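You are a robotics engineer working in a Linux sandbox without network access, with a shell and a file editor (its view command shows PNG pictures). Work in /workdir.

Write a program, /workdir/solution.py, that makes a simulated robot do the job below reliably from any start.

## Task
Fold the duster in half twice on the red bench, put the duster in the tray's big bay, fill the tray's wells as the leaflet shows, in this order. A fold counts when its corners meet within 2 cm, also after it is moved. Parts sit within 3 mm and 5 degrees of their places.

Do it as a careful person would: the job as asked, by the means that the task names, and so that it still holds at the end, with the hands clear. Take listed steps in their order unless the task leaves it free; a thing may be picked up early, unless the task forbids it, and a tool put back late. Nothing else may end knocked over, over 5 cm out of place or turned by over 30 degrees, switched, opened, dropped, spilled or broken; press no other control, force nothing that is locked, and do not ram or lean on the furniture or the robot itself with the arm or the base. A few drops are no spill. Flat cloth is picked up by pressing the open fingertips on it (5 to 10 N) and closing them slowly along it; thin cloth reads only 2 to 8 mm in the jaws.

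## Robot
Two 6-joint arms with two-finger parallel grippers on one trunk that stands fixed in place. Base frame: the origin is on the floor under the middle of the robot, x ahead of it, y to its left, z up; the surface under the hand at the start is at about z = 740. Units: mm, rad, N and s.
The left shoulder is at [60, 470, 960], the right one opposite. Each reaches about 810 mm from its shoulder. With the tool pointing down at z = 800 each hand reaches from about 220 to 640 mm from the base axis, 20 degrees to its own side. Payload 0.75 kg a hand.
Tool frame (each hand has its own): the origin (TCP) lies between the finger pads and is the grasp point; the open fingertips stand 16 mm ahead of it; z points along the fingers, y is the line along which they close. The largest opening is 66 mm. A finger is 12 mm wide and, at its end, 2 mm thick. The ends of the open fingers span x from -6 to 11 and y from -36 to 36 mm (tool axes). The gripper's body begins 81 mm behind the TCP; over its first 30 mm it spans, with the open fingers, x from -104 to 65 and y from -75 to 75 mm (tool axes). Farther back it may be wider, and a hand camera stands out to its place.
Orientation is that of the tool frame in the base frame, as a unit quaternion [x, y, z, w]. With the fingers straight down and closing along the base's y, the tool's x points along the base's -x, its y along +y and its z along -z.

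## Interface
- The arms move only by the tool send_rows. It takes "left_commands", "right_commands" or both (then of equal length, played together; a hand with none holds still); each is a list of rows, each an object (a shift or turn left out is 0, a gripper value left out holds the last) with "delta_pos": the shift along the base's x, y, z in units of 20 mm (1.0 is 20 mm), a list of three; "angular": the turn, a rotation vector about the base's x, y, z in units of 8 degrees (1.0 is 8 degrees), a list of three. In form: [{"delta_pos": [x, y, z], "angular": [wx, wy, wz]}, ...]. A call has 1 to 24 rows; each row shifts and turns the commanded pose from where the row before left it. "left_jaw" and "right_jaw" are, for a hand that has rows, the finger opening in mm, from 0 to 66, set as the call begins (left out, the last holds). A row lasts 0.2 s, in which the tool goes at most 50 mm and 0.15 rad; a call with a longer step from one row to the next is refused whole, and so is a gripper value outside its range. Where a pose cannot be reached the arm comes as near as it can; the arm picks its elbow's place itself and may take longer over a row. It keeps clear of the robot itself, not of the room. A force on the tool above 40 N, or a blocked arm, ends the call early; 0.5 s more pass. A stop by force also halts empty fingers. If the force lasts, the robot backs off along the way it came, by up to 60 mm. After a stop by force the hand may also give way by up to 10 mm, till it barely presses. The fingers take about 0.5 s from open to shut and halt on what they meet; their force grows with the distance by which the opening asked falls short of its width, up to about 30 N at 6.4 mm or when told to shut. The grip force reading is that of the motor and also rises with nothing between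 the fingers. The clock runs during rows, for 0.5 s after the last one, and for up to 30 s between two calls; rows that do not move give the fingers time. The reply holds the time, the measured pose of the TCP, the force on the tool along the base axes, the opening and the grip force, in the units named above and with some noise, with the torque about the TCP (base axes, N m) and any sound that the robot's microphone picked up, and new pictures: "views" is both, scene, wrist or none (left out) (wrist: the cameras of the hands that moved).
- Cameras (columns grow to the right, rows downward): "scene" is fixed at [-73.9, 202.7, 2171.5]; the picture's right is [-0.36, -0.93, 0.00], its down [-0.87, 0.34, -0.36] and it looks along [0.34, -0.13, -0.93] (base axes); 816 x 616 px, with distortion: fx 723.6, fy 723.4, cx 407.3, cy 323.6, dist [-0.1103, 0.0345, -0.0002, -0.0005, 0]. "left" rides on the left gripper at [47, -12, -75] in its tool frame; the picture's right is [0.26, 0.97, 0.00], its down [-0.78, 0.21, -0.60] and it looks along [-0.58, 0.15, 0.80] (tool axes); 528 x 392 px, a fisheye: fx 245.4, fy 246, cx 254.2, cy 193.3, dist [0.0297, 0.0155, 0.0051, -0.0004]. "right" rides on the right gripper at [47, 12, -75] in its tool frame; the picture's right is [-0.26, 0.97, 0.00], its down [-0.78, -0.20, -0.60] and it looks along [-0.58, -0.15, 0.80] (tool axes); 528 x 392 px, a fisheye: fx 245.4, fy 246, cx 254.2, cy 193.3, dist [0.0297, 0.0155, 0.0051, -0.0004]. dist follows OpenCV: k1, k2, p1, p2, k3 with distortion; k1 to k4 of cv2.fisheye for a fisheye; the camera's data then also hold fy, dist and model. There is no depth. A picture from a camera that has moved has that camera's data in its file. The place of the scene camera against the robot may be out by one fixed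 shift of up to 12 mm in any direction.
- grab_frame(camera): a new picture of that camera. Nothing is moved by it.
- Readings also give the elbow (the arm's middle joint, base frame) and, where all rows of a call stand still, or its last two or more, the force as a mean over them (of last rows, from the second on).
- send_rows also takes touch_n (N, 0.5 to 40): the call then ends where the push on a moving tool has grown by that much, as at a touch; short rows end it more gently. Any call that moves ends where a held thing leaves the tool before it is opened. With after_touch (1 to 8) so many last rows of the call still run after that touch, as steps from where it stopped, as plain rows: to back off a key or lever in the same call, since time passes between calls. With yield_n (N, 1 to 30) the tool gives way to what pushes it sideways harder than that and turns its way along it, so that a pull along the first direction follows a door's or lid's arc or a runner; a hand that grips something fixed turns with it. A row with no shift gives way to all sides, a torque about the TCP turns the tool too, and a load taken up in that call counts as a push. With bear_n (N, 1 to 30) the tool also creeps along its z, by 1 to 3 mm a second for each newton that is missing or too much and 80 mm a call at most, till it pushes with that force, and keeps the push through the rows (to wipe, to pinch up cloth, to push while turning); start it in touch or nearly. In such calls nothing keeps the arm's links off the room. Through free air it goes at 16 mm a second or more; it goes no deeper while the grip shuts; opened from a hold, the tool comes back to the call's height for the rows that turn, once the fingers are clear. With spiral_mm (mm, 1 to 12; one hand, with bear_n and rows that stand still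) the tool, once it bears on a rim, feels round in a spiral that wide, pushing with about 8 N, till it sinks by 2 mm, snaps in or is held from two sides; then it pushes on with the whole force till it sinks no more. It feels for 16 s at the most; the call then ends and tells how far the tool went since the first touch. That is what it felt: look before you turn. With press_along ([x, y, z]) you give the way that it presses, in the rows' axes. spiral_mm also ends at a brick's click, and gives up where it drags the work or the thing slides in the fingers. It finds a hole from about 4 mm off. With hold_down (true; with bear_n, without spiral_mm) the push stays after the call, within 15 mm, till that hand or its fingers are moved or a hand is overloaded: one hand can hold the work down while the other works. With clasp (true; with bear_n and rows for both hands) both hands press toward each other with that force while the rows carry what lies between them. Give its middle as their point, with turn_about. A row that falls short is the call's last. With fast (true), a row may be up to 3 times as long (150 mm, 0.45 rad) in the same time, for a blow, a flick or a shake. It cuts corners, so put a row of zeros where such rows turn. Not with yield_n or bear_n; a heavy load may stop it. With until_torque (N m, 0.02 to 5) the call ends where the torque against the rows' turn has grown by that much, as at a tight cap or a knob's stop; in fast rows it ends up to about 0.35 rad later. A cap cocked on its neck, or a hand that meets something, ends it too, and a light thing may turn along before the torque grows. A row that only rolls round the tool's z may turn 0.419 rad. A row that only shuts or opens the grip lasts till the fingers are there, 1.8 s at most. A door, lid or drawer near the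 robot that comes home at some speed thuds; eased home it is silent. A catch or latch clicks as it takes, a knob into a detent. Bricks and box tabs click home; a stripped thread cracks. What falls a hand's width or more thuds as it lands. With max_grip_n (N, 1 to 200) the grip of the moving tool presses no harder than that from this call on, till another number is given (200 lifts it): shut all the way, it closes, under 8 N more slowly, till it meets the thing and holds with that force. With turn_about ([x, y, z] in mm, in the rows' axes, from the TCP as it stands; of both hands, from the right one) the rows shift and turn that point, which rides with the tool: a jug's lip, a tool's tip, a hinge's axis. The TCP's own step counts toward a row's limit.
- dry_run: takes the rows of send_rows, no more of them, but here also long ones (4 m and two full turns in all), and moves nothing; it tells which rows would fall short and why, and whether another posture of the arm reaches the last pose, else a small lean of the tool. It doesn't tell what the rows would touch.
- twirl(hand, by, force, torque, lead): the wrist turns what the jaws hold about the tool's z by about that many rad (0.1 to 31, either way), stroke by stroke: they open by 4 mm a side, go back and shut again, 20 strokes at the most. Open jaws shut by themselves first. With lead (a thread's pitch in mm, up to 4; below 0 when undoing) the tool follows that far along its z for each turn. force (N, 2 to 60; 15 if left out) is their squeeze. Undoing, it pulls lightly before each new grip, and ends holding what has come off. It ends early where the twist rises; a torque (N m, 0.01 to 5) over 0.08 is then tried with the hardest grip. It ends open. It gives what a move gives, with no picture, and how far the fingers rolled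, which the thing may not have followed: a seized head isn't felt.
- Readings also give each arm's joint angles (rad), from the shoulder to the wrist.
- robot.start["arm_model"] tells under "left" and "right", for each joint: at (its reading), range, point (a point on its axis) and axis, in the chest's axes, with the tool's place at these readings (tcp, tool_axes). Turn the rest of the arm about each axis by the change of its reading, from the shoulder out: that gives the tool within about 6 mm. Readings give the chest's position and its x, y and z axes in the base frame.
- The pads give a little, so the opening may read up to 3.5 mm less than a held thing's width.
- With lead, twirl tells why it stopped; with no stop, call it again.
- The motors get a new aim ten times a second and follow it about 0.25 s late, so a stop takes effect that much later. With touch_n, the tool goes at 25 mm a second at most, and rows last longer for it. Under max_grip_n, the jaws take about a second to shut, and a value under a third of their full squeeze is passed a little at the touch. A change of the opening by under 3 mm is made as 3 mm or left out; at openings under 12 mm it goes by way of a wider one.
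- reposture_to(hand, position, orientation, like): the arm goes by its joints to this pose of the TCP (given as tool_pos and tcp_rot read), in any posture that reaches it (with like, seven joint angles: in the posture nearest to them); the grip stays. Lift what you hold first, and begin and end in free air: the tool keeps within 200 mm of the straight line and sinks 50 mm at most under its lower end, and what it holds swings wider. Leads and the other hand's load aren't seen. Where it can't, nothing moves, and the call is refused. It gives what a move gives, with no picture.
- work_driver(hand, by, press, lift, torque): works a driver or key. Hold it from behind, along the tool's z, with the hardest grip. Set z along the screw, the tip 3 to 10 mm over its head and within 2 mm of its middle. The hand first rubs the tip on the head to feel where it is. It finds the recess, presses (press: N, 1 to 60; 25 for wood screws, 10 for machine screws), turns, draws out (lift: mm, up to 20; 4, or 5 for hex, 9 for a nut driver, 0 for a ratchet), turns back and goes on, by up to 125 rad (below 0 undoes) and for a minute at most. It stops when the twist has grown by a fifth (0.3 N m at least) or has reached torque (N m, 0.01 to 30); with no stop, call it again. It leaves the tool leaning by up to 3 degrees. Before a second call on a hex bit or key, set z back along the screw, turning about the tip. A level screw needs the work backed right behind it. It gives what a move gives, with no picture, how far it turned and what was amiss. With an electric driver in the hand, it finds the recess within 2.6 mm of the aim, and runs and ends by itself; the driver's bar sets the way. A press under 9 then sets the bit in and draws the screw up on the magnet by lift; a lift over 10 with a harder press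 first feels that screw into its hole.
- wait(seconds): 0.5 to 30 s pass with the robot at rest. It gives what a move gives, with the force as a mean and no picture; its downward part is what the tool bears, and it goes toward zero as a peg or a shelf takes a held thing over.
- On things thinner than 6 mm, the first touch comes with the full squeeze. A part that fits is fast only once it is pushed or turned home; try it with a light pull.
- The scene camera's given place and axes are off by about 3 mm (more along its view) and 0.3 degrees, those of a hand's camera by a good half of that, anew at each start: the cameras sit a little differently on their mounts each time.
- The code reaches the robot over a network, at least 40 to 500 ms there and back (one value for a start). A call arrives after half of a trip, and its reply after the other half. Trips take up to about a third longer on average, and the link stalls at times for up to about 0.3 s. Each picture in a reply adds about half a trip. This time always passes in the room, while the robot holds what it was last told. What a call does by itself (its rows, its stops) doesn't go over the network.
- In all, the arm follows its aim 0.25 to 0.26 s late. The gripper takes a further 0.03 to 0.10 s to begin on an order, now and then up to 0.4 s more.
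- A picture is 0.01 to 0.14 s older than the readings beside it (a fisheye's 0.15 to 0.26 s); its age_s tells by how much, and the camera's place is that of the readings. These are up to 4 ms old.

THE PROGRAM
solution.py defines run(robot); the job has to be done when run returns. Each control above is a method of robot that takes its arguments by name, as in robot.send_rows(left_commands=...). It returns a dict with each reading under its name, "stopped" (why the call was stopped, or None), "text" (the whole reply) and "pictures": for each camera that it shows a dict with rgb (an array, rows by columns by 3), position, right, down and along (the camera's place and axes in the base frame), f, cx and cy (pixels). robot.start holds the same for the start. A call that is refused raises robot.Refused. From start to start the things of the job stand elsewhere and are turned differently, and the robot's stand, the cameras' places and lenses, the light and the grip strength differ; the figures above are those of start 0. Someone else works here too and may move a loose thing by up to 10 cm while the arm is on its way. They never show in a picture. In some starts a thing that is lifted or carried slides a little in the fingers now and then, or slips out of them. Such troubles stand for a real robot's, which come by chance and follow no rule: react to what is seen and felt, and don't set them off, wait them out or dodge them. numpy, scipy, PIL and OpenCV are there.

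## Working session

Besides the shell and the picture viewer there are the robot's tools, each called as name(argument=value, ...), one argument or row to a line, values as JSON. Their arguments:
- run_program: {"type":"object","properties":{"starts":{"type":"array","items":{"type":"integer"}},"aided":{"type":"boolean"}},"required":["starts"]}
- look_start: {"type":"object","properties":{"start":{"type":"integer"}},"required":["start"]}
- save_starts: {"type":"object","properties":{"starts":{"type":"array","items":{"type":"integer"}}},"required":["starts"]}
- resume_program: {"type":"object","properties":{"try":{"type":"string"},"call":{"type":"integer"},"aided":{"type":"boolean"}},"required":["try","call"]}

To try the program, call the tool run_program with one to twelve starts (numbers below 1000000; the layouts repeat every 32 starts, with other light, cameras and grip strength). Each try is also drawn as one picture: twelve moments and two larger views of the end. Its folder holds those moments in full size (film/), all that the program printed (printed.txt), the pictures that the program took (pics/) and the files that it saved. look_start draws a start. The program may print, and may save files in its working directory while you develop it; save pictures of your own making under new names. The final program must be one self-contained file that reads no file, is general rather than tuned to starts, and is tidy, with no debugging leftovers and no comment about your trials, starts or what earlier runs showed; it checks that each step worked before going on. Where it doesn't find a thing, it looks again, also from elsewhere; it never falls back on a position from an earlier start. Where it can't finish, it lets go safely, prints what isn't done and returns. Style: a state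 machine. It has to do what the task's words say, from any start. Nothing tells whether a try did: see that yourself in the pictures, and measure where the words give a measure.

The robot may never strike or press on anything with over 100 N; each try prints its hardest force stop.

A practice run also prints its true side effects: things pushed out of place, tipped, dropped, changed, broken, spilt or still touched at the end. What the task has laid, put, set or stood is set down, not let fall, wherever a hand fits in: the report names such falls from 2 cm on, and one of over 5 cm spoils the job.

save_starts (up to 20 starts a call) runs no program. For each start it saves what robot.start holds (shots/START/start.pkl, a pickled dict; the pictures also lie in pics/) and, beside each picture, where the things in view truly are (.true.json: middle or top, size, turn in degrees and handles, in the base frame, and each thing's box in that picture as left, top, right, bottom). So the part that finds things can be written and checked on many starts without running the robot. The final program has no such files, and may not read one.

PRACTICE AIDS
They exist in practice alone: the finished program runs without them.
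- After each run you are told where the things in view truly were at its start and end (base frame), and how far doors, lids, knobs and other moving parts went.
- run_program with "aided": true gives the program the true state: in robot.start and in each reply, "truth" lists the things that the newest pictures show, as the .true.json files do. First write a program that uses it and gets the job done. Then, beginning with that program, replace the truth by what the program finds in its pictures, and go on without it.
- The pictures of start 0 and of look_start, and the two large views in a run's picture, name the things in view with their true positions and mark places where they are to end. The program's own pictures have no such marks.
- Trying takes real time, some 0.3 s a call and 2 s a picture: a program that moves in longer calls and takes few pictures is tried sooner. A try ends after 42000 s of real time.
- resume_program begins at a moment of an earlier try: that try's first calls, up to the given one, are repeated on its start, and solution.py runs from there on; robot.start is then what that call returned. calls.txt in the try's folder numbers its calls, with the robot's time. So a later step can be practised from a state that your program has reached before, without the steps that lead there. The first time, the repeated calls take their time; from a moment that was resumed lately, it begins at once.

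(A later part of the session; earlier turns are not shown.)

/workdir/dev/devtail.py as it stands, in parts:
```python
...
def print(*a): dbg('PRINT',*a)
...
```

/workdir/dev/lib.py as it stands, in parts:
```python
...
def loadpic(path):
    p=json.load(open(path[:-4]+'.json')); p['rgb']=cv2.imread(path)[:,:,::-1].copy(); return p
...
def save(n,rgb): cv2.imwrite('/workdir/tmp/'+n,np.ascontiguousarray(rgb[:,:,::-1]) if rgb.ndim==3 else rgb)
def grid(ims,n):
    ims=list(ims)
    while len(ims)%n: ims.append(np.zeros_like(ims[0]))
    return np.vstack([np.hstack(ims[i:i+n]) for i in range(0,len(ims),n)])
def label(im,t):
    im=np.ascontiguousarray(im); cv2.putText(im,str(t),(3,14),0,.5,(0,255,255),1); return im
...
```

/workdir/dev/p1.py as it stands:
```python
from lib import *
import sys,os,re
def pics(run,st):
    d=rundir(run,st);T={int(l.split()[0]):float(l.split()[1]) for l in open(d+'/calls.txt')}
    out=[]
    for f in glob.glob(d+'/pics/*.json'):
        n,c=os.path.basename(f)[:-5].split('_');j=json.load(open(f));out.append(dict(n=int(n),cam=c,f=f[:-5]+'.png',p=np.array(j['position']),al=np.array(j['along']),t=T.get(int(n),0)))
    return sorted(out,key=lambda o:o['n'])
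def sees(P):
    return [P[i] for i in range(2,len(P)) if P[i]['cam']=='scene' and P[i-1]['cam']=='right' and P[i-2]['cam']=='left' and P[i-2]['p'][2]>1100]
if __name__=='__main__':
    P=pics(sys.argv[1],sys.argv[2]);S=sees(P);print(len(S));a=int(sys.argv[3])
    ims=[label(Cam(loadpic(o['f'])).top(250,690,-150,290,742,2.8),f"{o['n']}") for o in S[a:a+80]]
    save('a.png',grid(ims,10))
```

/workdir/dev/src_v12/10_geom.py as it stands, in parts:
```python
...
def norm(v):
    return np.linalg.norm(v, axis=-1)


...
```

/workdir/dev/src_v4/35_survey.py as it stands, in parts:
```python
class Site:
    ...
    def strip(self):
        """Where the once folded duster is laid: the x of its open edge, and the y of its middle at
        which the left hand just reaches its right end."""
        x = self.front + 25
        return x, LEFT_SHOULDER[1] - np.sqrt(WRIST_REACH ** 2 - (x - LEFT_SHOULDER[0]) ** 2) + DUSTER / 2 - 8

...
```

View /workdir/tmp/a.png

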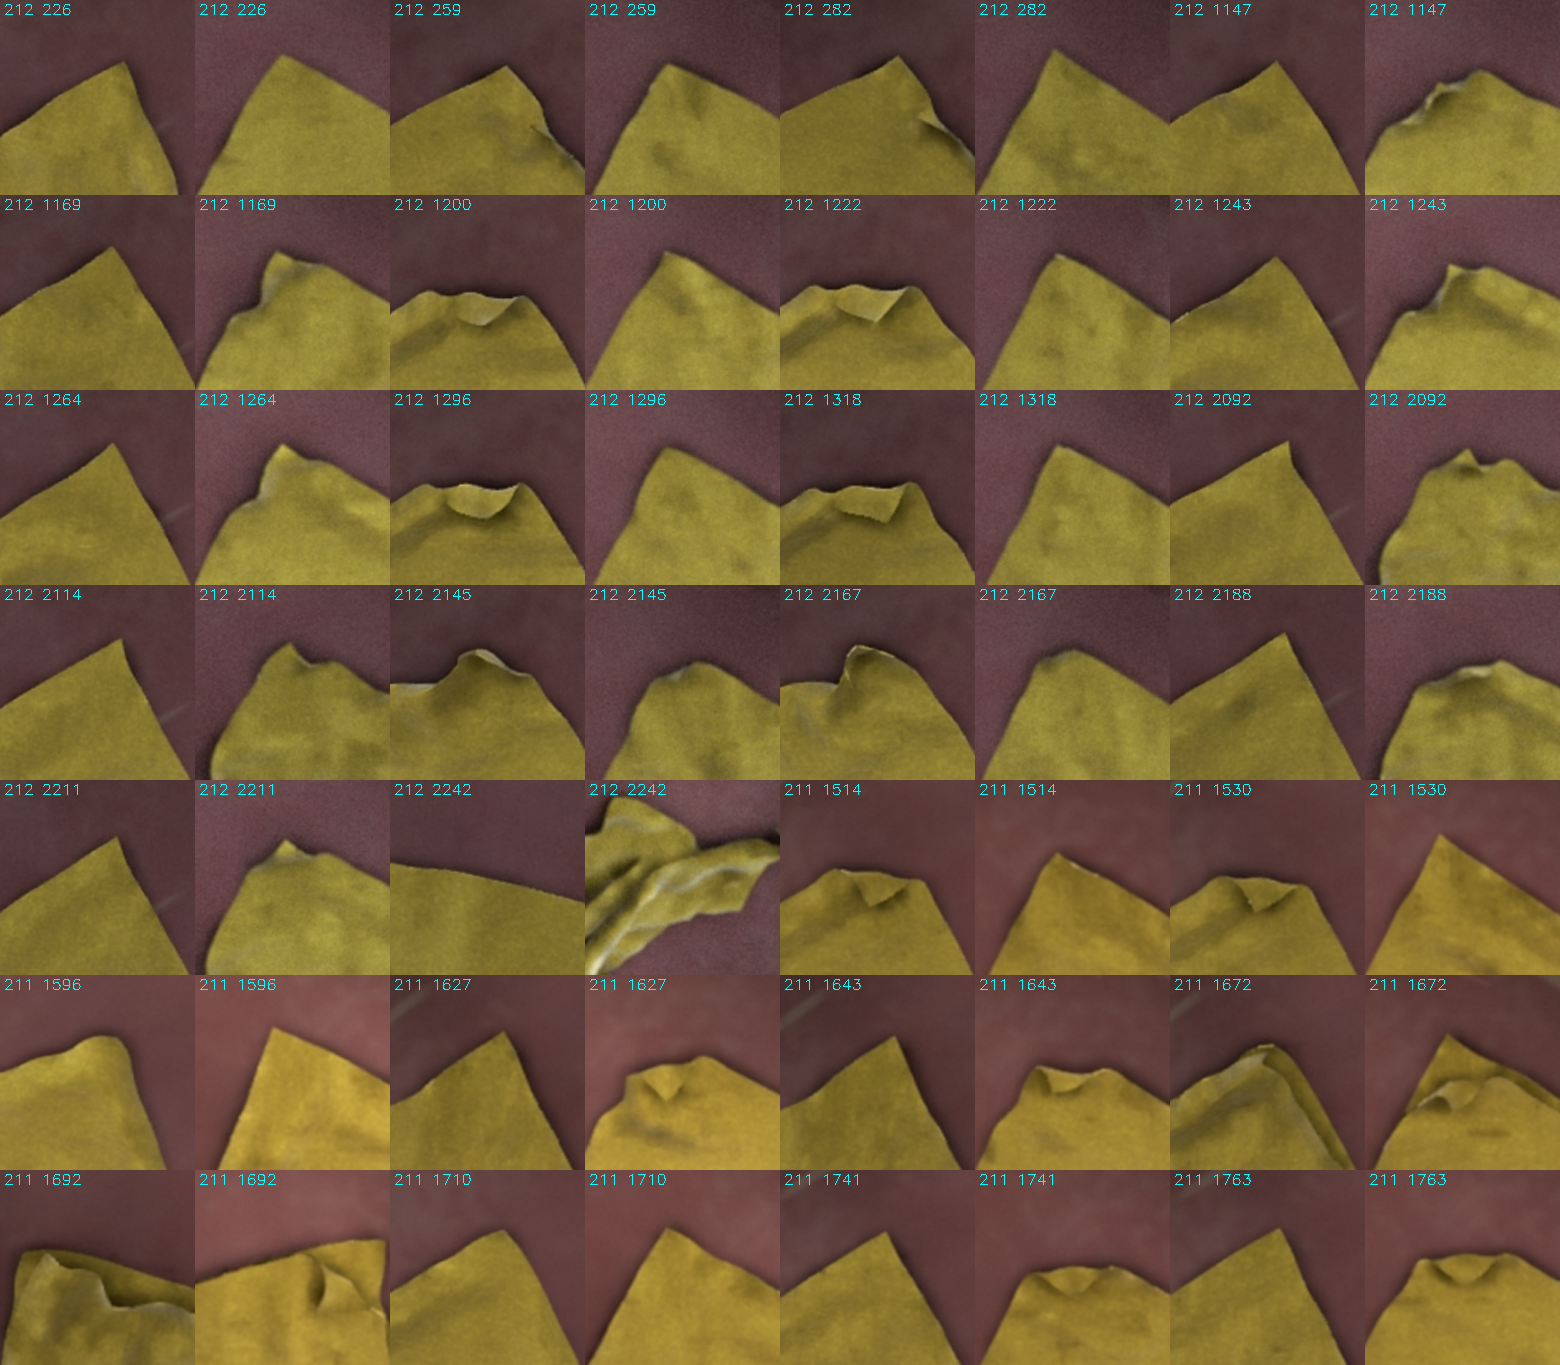

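```bash
cd /workdir/dev; cat > r32.py <<'E'
import sys,re,glob,json,numpy as np
from numpy.linalg import norm
num=lambda s:[float(x) for x in re.findall(r'-?\d+\.?\d*',s)]
def timeline(d):
    E=[[] for _ in range(4)];C=None;pend=[];state=''
    near=lambda p:int(np.argmin(norm(C[:,:2]-p[:2],axis=1)))
    for l in open(d+'/log.txt'):
        if l[0]!='[' or not l[1].isdigit(): continue
        t=l[l.index(']')+1:].strip()
        if t.startswith('STATE'): state=t.split()[1];kind='t'
        if t.startswith('TRUTH') and '[[' in t: C=np.array(json.loads(t[t.index('[['):t.index(']]')+2]),float)
        if t.startswith('REC'):
            r=json.loads(t[4:]);C=np.array(r['C'])
            if r['tag']=='over' and state=='fold_once' and first:
                first=0
                for p,b in zip(r['ends'],r['blunt']): k=near(np.array(p));E[k].append('%d'%round(max(b,0)))
            if r['tag']=='before':
                first=1
                for k in np.argsort(C[:,0])[:2]: E[k].append('h')
            if r['tag']=='I0':
                for k in np.argsort(C[:,0])[:2]: E[k].append('i')
            if r['tag']=='strip':
                for k in np.argsort(C[:,1])[:2]: E[k].append('S')
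        if t.startswith('near corner') and state=='ready_hem':
            v=num(t);k=near(np.array(v[:3]));E[k].append('%d'%round(max(v[-1],0)))
        if t.startswith('nearest corner'): p=np.array(num(t)[:3])
        if t.startswith('close look'):
            k=near(p)
            if norm(C[k,:2]-p[:2])<30: E[k].append('C')
        if t.startswith('first grip'):
            p=np.array(num(t)[:3]);k=near(p)
        if t.startswith('take side'):
            v=num(t[t.rindex('[array'):])
            for p in(np.array(v[:3]),np.array(v[3:6])):
                k=near(p)
                if norm(C[k,:2]-p[:2])<60: E[k].append('e')
    return E
if __name__=='__main__':
  for run in sys.argv[1:]:
    for d in sorted(glob.glob(f'/workdir/runs/{run}_start*')):
        print(d[-3:],' | '.join(re.sub(r'(?<=[a-zA-Z]) | (?=[a-zA-Z])','',' '.join(e)) for e in timeline(d)))
E
python3 r32.py 059 060
```

```text
178 C1Ceee2i0hee3i0h | C0SeeeeCe10i3h2i3hS | 0h0i0hSeeeeCe2ee2S | 4h3i1hCeeee3ee0
179 C7i7ie4C1 5i4h | CC9i9ie9eeeC6S9i9hS | e5i2h2hSC4S | e2i3heee3hC7
180 C1 1hCC0 | C0Se1hSCeeeeC0S | 0hS1Seeee0hS | 3he3C0h
181 C0 0h0C0e1h | C0SC3e3he3h2 | 0hSCC1S0hS2h2S | 4h2hSe0SeC1e0hS
182 2hSC2 3hC0hS | C0S2h0eCe1S | C0 6h0ee1 | 3hC3 1h2h
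183 C0 1hC0 1h | C0S1hSC0S2hS | 0hSCC0S1hSC1S | 3hCC2 1hC1
184 C0hS2i0h1 | Ce2S9i7h8S | e2C3 0i1hS | 3hC0 2i1h
185 C0hSC2CC | Ce0SC2SC | e2 3hS | 3h4hC
186 2hSeeeeeeeeC1S | 1hCCC0 | C0C1h | C0Seeeeeeee1hS
187 C2 2hSC2 | 2hCeeee1hC0S | 2hSC0 0hS | C0SC8S1h
188 C0hCC0hSCC1 | C1hSC1hCCC1 | e3Se2 1i2he | e3e2SC2i5he
189 C0CCC0 1hC0 | C0SeC1he0 1h | 0hS2he4S0hS | 3heC2 2hSC2S
190 C2S1hS3he2h | C1 0hC8Cee19 | 0hC0C0See2 | 3hSC1S4hSe3h
191 C0i0hS1S0hS2 1hS | 1i2h1 1h0 1h | Ce1e0hC0e0i0he4 | e0Se3hSC1Se2i4he5S
192 CCe3S2hSC1S | Ce2 2hCC1 | e0i1hC3 0h | Ce10i5hSC0S0hS
193 C0e3SC0 | C0Se0C3S | 1hSCC0i3h2i1hS | 3hCC1i2hS4i3h
194 CC1hC0C0 0h | CeeC1hSC0SC1Se2hS | eee1S0hS3i2hS1S | e1 1h10i9he4
195 C1e0 0hS | 3h3hCC1he | 0hS1hSeC0 | C0Se1SeC1Se
196 C0hC0e0S | 2h3he3C0SCe0 | 1h0he1S3hSC2h | C1hS2h1hS
197 CeeCC0 | CeC3S | eeee0i3hS | eee22i3h
198 C0 1hC0hC0h0S | C0Se1hS1hSee2 2i1hS | 1hS0Se3See2 3i2h | 4he2e2 6h4
199 CCC2hC9S5hS | C1hSCC0 1h | e1S5hC1 | e1 1hSC2S
200 C0Se2Se2 3i0e0 0i1e0h | C1e3e14 19i17e11 11i11eC17 23i15e | 2hC1hC0h1hC3 1i0e | 3hS4hSC0h1h3h
201 1hSe1S1h1he2S | 2he1 2h1he3 | C0 1hC1h | C1S1hSC0hS
```

```bash
cd /workdir/dev; cat > p3.py <<'E'
from p1 import *
def peeks(P):
    return [P[i+1] for i in range(2,len(P)-2) if P[i]['cam']=='scene' and P[i-2]['p'][2]>1100 and P[i+1]['cam']=='left' and P[i+1]['n']==P[i]['n']+2 and P[i+1]['p'][2]<885 and P[i+2]['n']>P[i+1]['n']+2 and P[i+1]['al'][0]<0 and P[i+1]['al'][1]>0]
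if __name__=='__main__':
    ims=[]
    for st in range(202,214):
        K=peeks(pics(61,st));print(st,[round(o['t']) for o in K])
        for o in K:
            im=loadpic(o['f'])['rgb'];x=252
            ims.append(label(cv2.resize(im[85:215,x-70:x+70],None,fx=1.25,fy=1.25,interpolation=cv2.INTER_CUBIC),f"{st} {o['n']}"+' LAST'*(o is K[-1])))
    save('a.png',grid(ims[:72],9));print(len(ims))
E
python3 p3.py
```

```text
202 []
203 []
204 []
205 []
206 []
207 []
208 []
209 []
210 []
211 []
212 []
213 []Traceback (most recent call last):
  File "/workdir/dev/p3.py", line 11, in <module>
    save('a.png',grid(ims[:72],9));print(len(ims))
                 ~~~~^^^^^^^^^^^^
  File "/workdir/dev/lib.py", line 42, in grid
    return np.vstack([np.hstack(ims[i:i+n]) for i in range(0,len(ims),n)])
           ~~~~~~~~~^^^^^^^^^^^^^^^^^^^^^^^^^^^^^^^^^^^^^^^^^^^^^^^^^^^^^^
    return _nx.concatenate(arrs, 0, dtype=dtype, casting=casting)
           ~~~~~~~~~~~~~~~^^^^^^^^^^^^^^^^^^^^^^^^^^^^^^^^^^^^^^^
ValueError: need at least one array to concatenate
```

View /workdir/tmp/a.png

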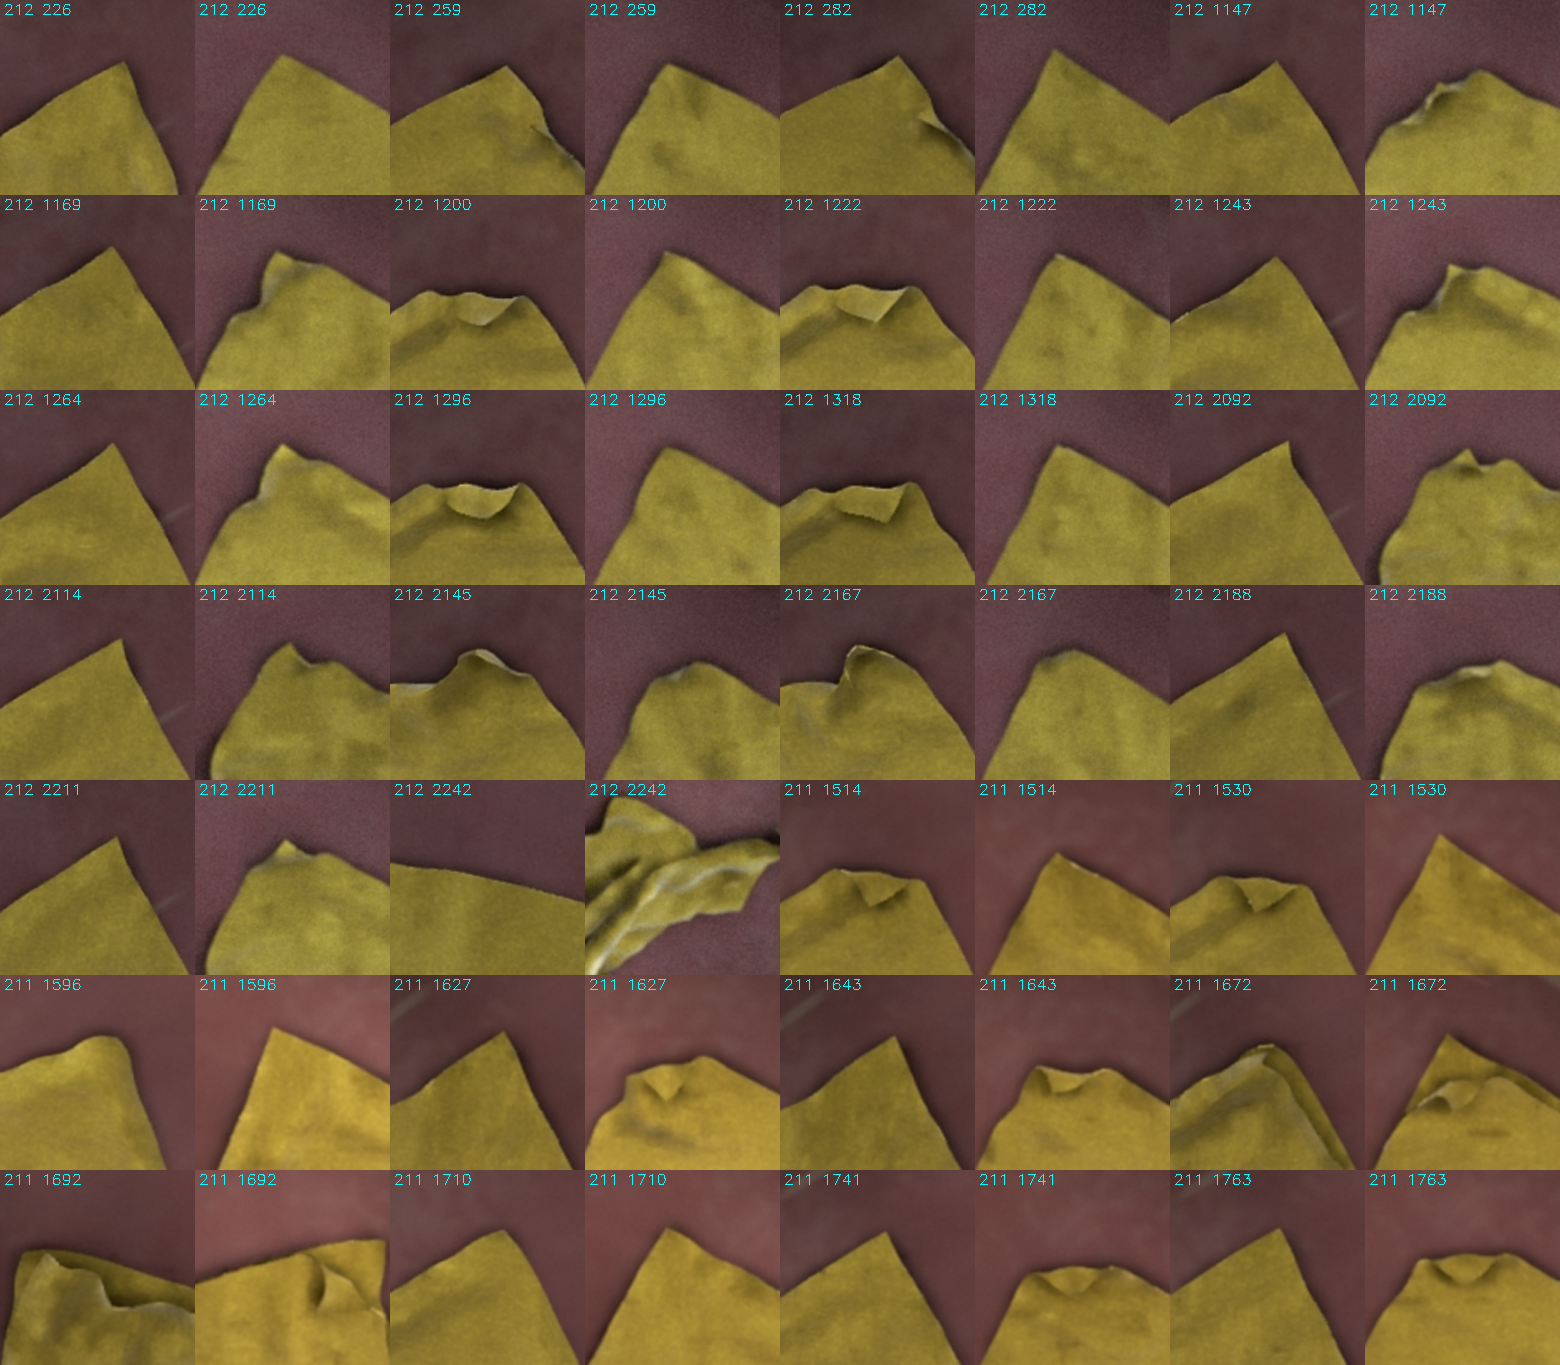

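```bash
cd /workdir/dev; sed -i "s/ and P\[i+1\]\['al'\]\[0\]<0 and P\[i+1\]\['al'\]\[1\]>0/ and P[i+1]['al'][0]>0 and P[i+1]['al'][1]<0/; s/P\[i+1\]\['p'\]\[2\]<885/P[i+1]['p'][2]<877/" p3.py; python3 p3.py
```

```text
202 [1277, 2052]
203 [1371, 1669, 2163, 2848, 2978, 4929, 5324]
204 [557]
205 [1824]
206 [1544, 1871, 2263, 3010, 4243]
207 [1416]
208 [1190, 1702, 2886, 2967, 4054, 5013, 5482, 7105]
209 [3993, 4266, 5514, 8075, 8687, 9183]
210 [330, 518, 1050]
211 [700, 1274, 1478, 2217, 2574, 6004, 6506]
212 [2123, 8248, 9029]
213 [698]
45
```

View /workdir/tmp/a.png

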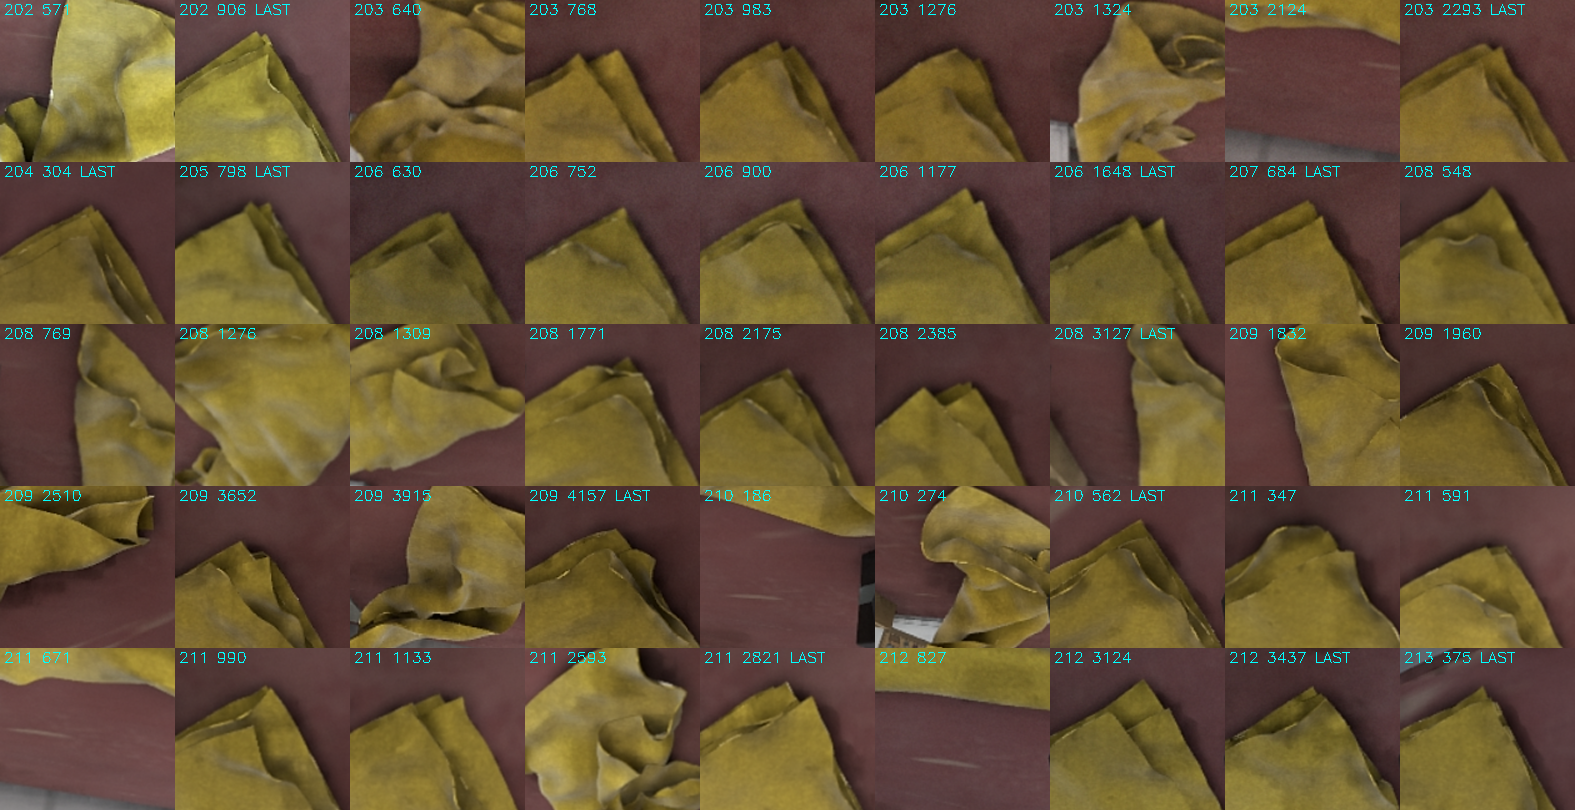

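```bash
cd /workdir/dev; sed -i 's/S\[a:a+80\]/S[a:a+120]/; s/742,2.8/742,3.4/; s/grid(ims,10)/grid(ims,12)/' p1.py; python3 p1.py 61 209 0 && cp ../tmp/a.png ../tmp/b.png; python3 p1.py 61 208 0
```

```text
140
123
```

View /workdir/tmp/a.png

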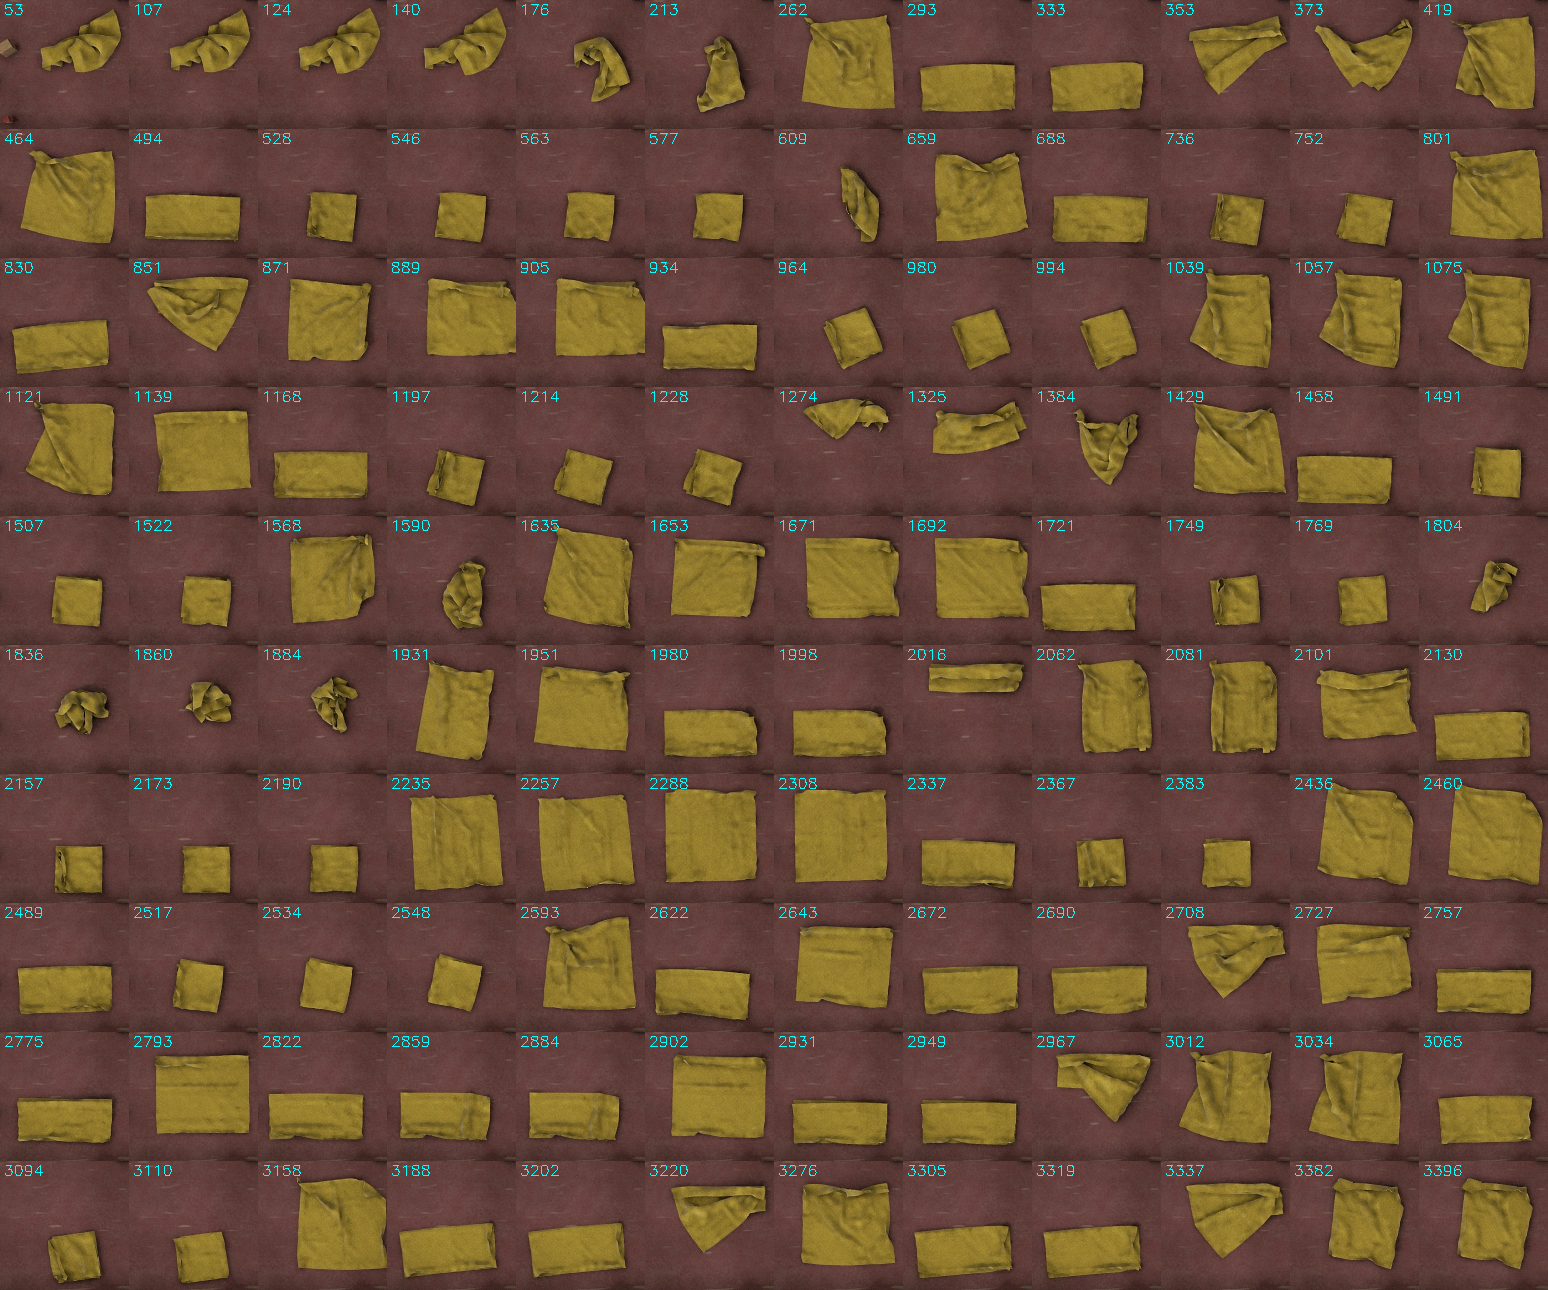

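View /workdir/tmp/b.png

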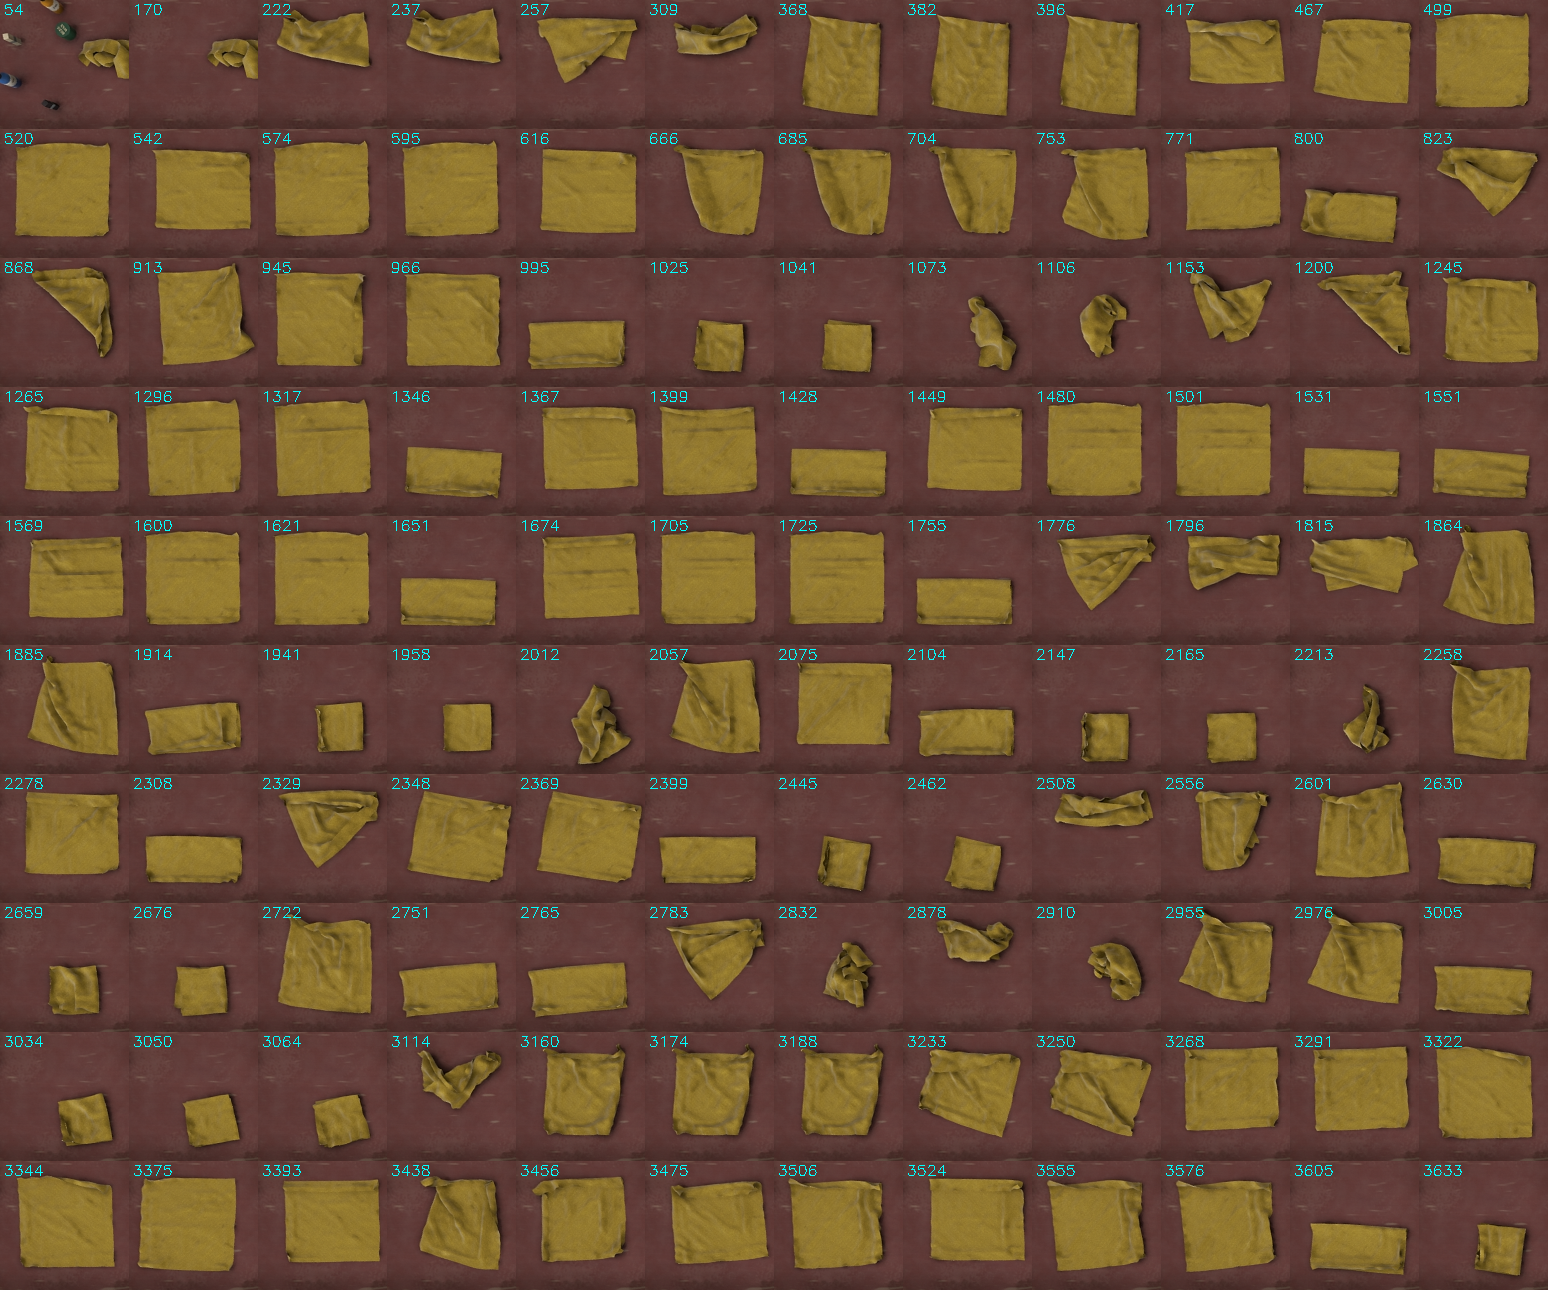

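```bash
cd /workdir/dev; cat r29.py; python3 r29.py 060 | cut -c1-190; grep -h -A14 "STATE spread" ../runs/060_start*/log.txt ../runs/059_start*/log.txt | grep -c "take side"
```

```text
import sys,glob,re,json,numpy as np
from numpy.linalg import norm
f=lambda v:','.join('%3d'%int(round(x)) for x in v)
num=lambda s:[float(x) for x in re.findall(r'-?\d+\.?\d*',s)]
R=[]
for n in sys.argv[1:]:
 for d in sorted(glob.glob(f'/workdir/runs/{n}_start*')):
    on=0
    for l in open(d+'/log.txt'):
        if l[0]!='[': continue
        t=l[l.index(']')+1:].strip();i=int(l[1:l.index(']')])
        if t.startswith('STATE'): on=0
        if t.startswith('go'): g=np.array(num(t)).reshape(2,6)
        if t.startswith('pinched') and on: p=num(t);r['gap']=p[:2];r['pt']=np.array(p[2:]).reshape(2,3)
        if t.startswith('REC'):
            q=json.loads(t[4:]);C=np.array(q['C'])
            if q['tag']=='before':
                near=np.argsort(C[:,0])[:2];near=near[np.argsort(-C[near,1])];far=sorted([k for k in range(4) if k not in near],key=lambda k:-C[k,1])
                r=dict(n=n,s=d[-3:],i=i,B=C[near],O=[],E=[],G=[]);on=1
            if q['tag']=='over' and on: r['O'].append(C[far]);r['E'].append(np.array(q['ends']));r['H']=C[near];r['G'].append(g)
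            if q['tag']=='laid' and on: r.update(T=C[far],U=C[near],g=g,j=i);R.append(r);on=0
if __name__=='__main__':
 A=[]
 for r in R:
    o=[];a=[]
    for k in (0,1):
        m=[1,1-2*k]
        e=[(r['U']-r['T'])[k,:2]*m,(r['E'][1]-r['O'][1])[k,:2]*m,(r['T']-r['O'][1])[k,:2]*m,(r['g'][k,1:3]-r['E'][1][k,:2])*m,(r['U'][k,:2]-r['g'][k,1:3])*m,(r['B'][k,:2]-r['pt'][k,:2])*m]
        o.append(' '.join(f(x) for x in e)+' g%.1f'%r['gap'][k]);a.append(e)
    A.append(a)
    if r['n']==sys.argv[-1]: print(r['s'],r['j'],' | '.join(o))
 A=np.array(A);np.set_printoptions(precision=1,suppress=True,linewidth=200)
 print('err, seen-true, tail moved, tip-seen, top-tip, corner-tip at pinch (y outward)')
 for k in (0,1): print(np.median(A[:,k],0).ravel(),'\n',A[:,k].std(0).ravel())
 print(np.median([r['g'] for r in R],0))
190 203   1, -8   3, -2  -1,  0  17,-38 -20, 32 -13, 39 g1.8 |  12, -4   4, -2 -12,  2  19,-34 -23, 34 -11, 35 g1.8
190 375   4,-10   4, -5  -9,  0  18,-32 -27, 27 -16, 36 g1.8 |   4,  2   3, -1 -11,  0  17,-34 -27, 37 -12, 39 g1.8
190 529   5, 11   1,  7  -7,  0  20,-36 -23, 40  -7, 36 g1.8 |   5, -6   4, -1  -2,  2  22,-30 -23, 27  -6, 35 g1.8
191 297  -2, -1  -1,  0  -3,  0  20,-36 -24, 35 -16, 33 g2.2 | -16, -8   2, -1   0,  1  16,-38 -34, 32 -13, 38 g1.8
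191 390   0, -3  -1, -1  -2,  0  20,-38 -21, 36 -19, 34 g2.0 |   1, -5   1, -2  -3,  1  21,-36 -24, 34 -10, 37 g1.8
191 548  -2, -3  -1, -2  -2,  0  19,-37 -22, 36 -12, 38 g1.6 |  -9, -1  -1, -3   0,  2  19,-28 -27, 32 -15, 34 g1.8
191 661   1, -3  -1,  0  -7, -6  15,-38 -20, 29 -18, 34 g2.0 |  18,  0   1,  0 -25,  7  18,-29 -26, 36   1, 41 g2.0
191 717  -3,  2  -1,  0  -3,  1  19,-32 -24, 35 -10, 36 g1.7 | -17, -7  -5, -7  -1,  1  17,-33 -30, 34 -15, 33 g1.7
192 379  -5,  3   2,  2   0,  1  24,-29 -31, 31 -20, 32 g2.2 | -10,-31  -3, -8  -1,  0  21,-36 -29, 13 -12, 45 g1.9
192 517   9, -9  -1, -3 -11,  4  19,-31 -20, 29  -6, 37 g1.6 |   1,  1   3, -3  -2, -3  20,-35 -24, 36 -14, 41 g1.3
192 680   4, -6   0,  1  -5, -1  22,-40 -23, 32  -6, 36 g1.9 |   9, -5   2, -4  -4,  0  24,-31 -21, 30 -21, 35 g1.8
193 140   2, -3  -8,  2  -3,  0  22,-36 -15, 32   6, 34 g1.7 |  -5, -3  -5, -5  -1,  0  16,-37 -17, 39  -5, 41 g1.9
193 369 -24, -6 -10,  1   0, -1  19,-38 -33, 30  -1, 38 g1.9 | -23,  0  -6, -5  -2,  0  17,-34 -36, 39  -7, 39 g1.4
193 530   4, -2  -9,  0 -13,  1  20,-33 -20, 32   0, 34 g1.7 |  -1, -5  -5, -6  -5,  0  16,-36 -17, 37 -11, 38 g1.7
194 289 -10,-10  -1, -1   2,  0  22,-39 -29, 30 -13, 33 g1.9 |  16,  0  -1, -1  -6,  1  24,-32 -13, 34 -11, 38 g1.9
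194 425  22, -6  -2, -2  -4,  1  25,-32  -5, 29  -9, 36 g1.9 |  -1, -4   3, -3  -1,  0  21,-38 -26, 37 -13, 36 g1.9
194 684  32, -1  -2, -3 -13,  4  26,-31  -6, 37  17, 32 g2.3 |  -7,  3   0, -2   0, -6  22,-34 -29, 33 -16, 31 g2.3
194 751  -2, -5  -1, -1   0, -1  17,-41 -18, 36 -16, 33 g1.9 |   8, -3  -1,  0  -7,  3  22,-33 -20, 33  -8, 39 g1.9
195 249   2, -7   1, -1  -1,  0  22,-39 -22, 33  -9, 36 g1.8 |  -5, -7   1,  0  -1,  1  23,-31 -30, 25 -13, 33 g2.3
195 447  -7, -1   0, -3  -1,  1  18,-32 -26, 35 -14, 37 g1.8 |  -8, -2   1,  1  -3,  0  19,-36 -31, 33 -13, 36 g1.8
195 750  20, -1   2, -2  -5,  0  24,-30 -11, 31  -4, 37 g2.1 | -13, -8   0, -1   0,  2  16,-39 -29, 34 -16, 37 g2.1
196 280 -13, -4   1, -3   0,  1  21,-36 -35, 36 -17, 40 g8.7 |   9,  3   0,  3  -4,  0  24,-31 -19, 31 -12, 31 g1.7
196 433   2, -5   2, -5  -4, -1  24,-32 -28, 31  -5, 42 g2.3 |  -5, -2  -2,  1  -1,  0  20,-41 -25, 38  -8, 32 g1.7
196 647   1, -7   1, -5  -1,  2  18,-34 -19, 34 -11, 39 g1.7 |   9, -6  -2,  3  -7,  2  20,-31 -15, 24 -10, 34 g1.9
197 451   5,-13   7, -4  -4,  1  24,-32 -30, 24 -16, 36 g1.9 |  -6,  1   7, -3  -1,  0  18,-32 -32, 36 -20, 34 g1.9
198 237  12, -3  -5, -1  -6,  0  22,-39 -11, 37  11, 34 g1.1 |   0, -9  -4, -2  -1,  0  19,-38 -16, 31  -8, 35 g2.0
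198 309 -25,-18  -6, -2   0,  0  18,-40 -37, 24 -13, 32 g2.2 |   1,  3  -5, -1  -1, -1  19,-35 -14, 38   1, 37 g1.7
198 464  -9, -5  -6, -1  -2,  1  20,-34 -25, 31  -7, 35 g1.7 |   3, -1  -4,  0   0,  1  21,-38 -14, 38  -4, 36 g2.2
198 706  -7, -6  -7,  0  -2,  2  22,-35 -24, 31 -11, 38 g2.2 |   1, -1  -4,  0  -2, -1  25,-29 -22, 27  -9, 36 g2.2
199 340  -3, -5  -1, -1   0,  1  17,-39 -19, 36 -16, 35 g1.8 |  -3,  4  -1,  0  -1,  0  19,-32 -22, 36  -2, 37 g1.6
199 470   2,  5  -1, -2  -4,  0  21,-32 -22, 39  -4, 37 g1.6 | -23, -3  -9,  6  -4, -1  18,-36 -36, 26 -14, 36 g1.8
199 610   1, -5  -2,  0  -2,  3  19,-36 -18, 34  -8, 37 g1.6 |   2, -4  -1, -1  -1,  0  21,-33 -19, 30  -8, 35 g1.8
200 232  -1, -1   0,  0  -3,  0  19,-36 -23, 35  -5, 38 g1.9 |  -7,  0   0, -4   1,  0  18,-32 -24, 36 -11, 37 g2.2
200 411 -12, -1   0, -1   0,  0  19,-36 -31, 36  -8, 38 g1.4 |  -5, -2  -1, -2  -3,  0  17,-31 -24, 31  -9, 40 g1.7
201 263  12, -5  -2, -3  -7,  2  22,-32 -14, 32 -10, 39 g1.7 |  -4,  2  -4,  0  -3, -1  20,-36 -23, 37  -4, 34 g1.7
201 487   0,  1  -1, -2   0,  0  22,-38 -21, 41 -13, 37 g2.0 |   8, -2  -3,  2  -8,  2  23,-37 -20, 35  -3, 33 g1.7
201 708  -6,  1  -2, -3  -1, -1  19,-37 -24, 40 -17, 38 g1.7 |   8, -3  -3,  1  -8,  0  19,-33 -16, 29  -8, 38 g1.7
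err, seen-true, tail moved, tip-seen, top-tip, corner-tip at pinch (y outward)
[  1.   -4.   -1.   -1.2  -2.    0.   19.7 -35.7 -22.   33.  -10.2  36.3] 
 [10.8  5.   3.4  2.2  3.6  1.6  2.6  3.2  7.1  4.   8.   2.5]
[ -1.   -2.   -0.9  -1.2  -2.    0.   19.4 -33.8 -24.   34.  -10.6  35.7] 
 [9.6 5.8 3.3 2.8 4.7 1.9 2.4 3.1 6.2 5.1 5.1 3. ]
[[  1.8 337.  186.  770.  -89.    7. ]
 [  1.8 337.  -49.  772.   91.   16. ]]
83
```

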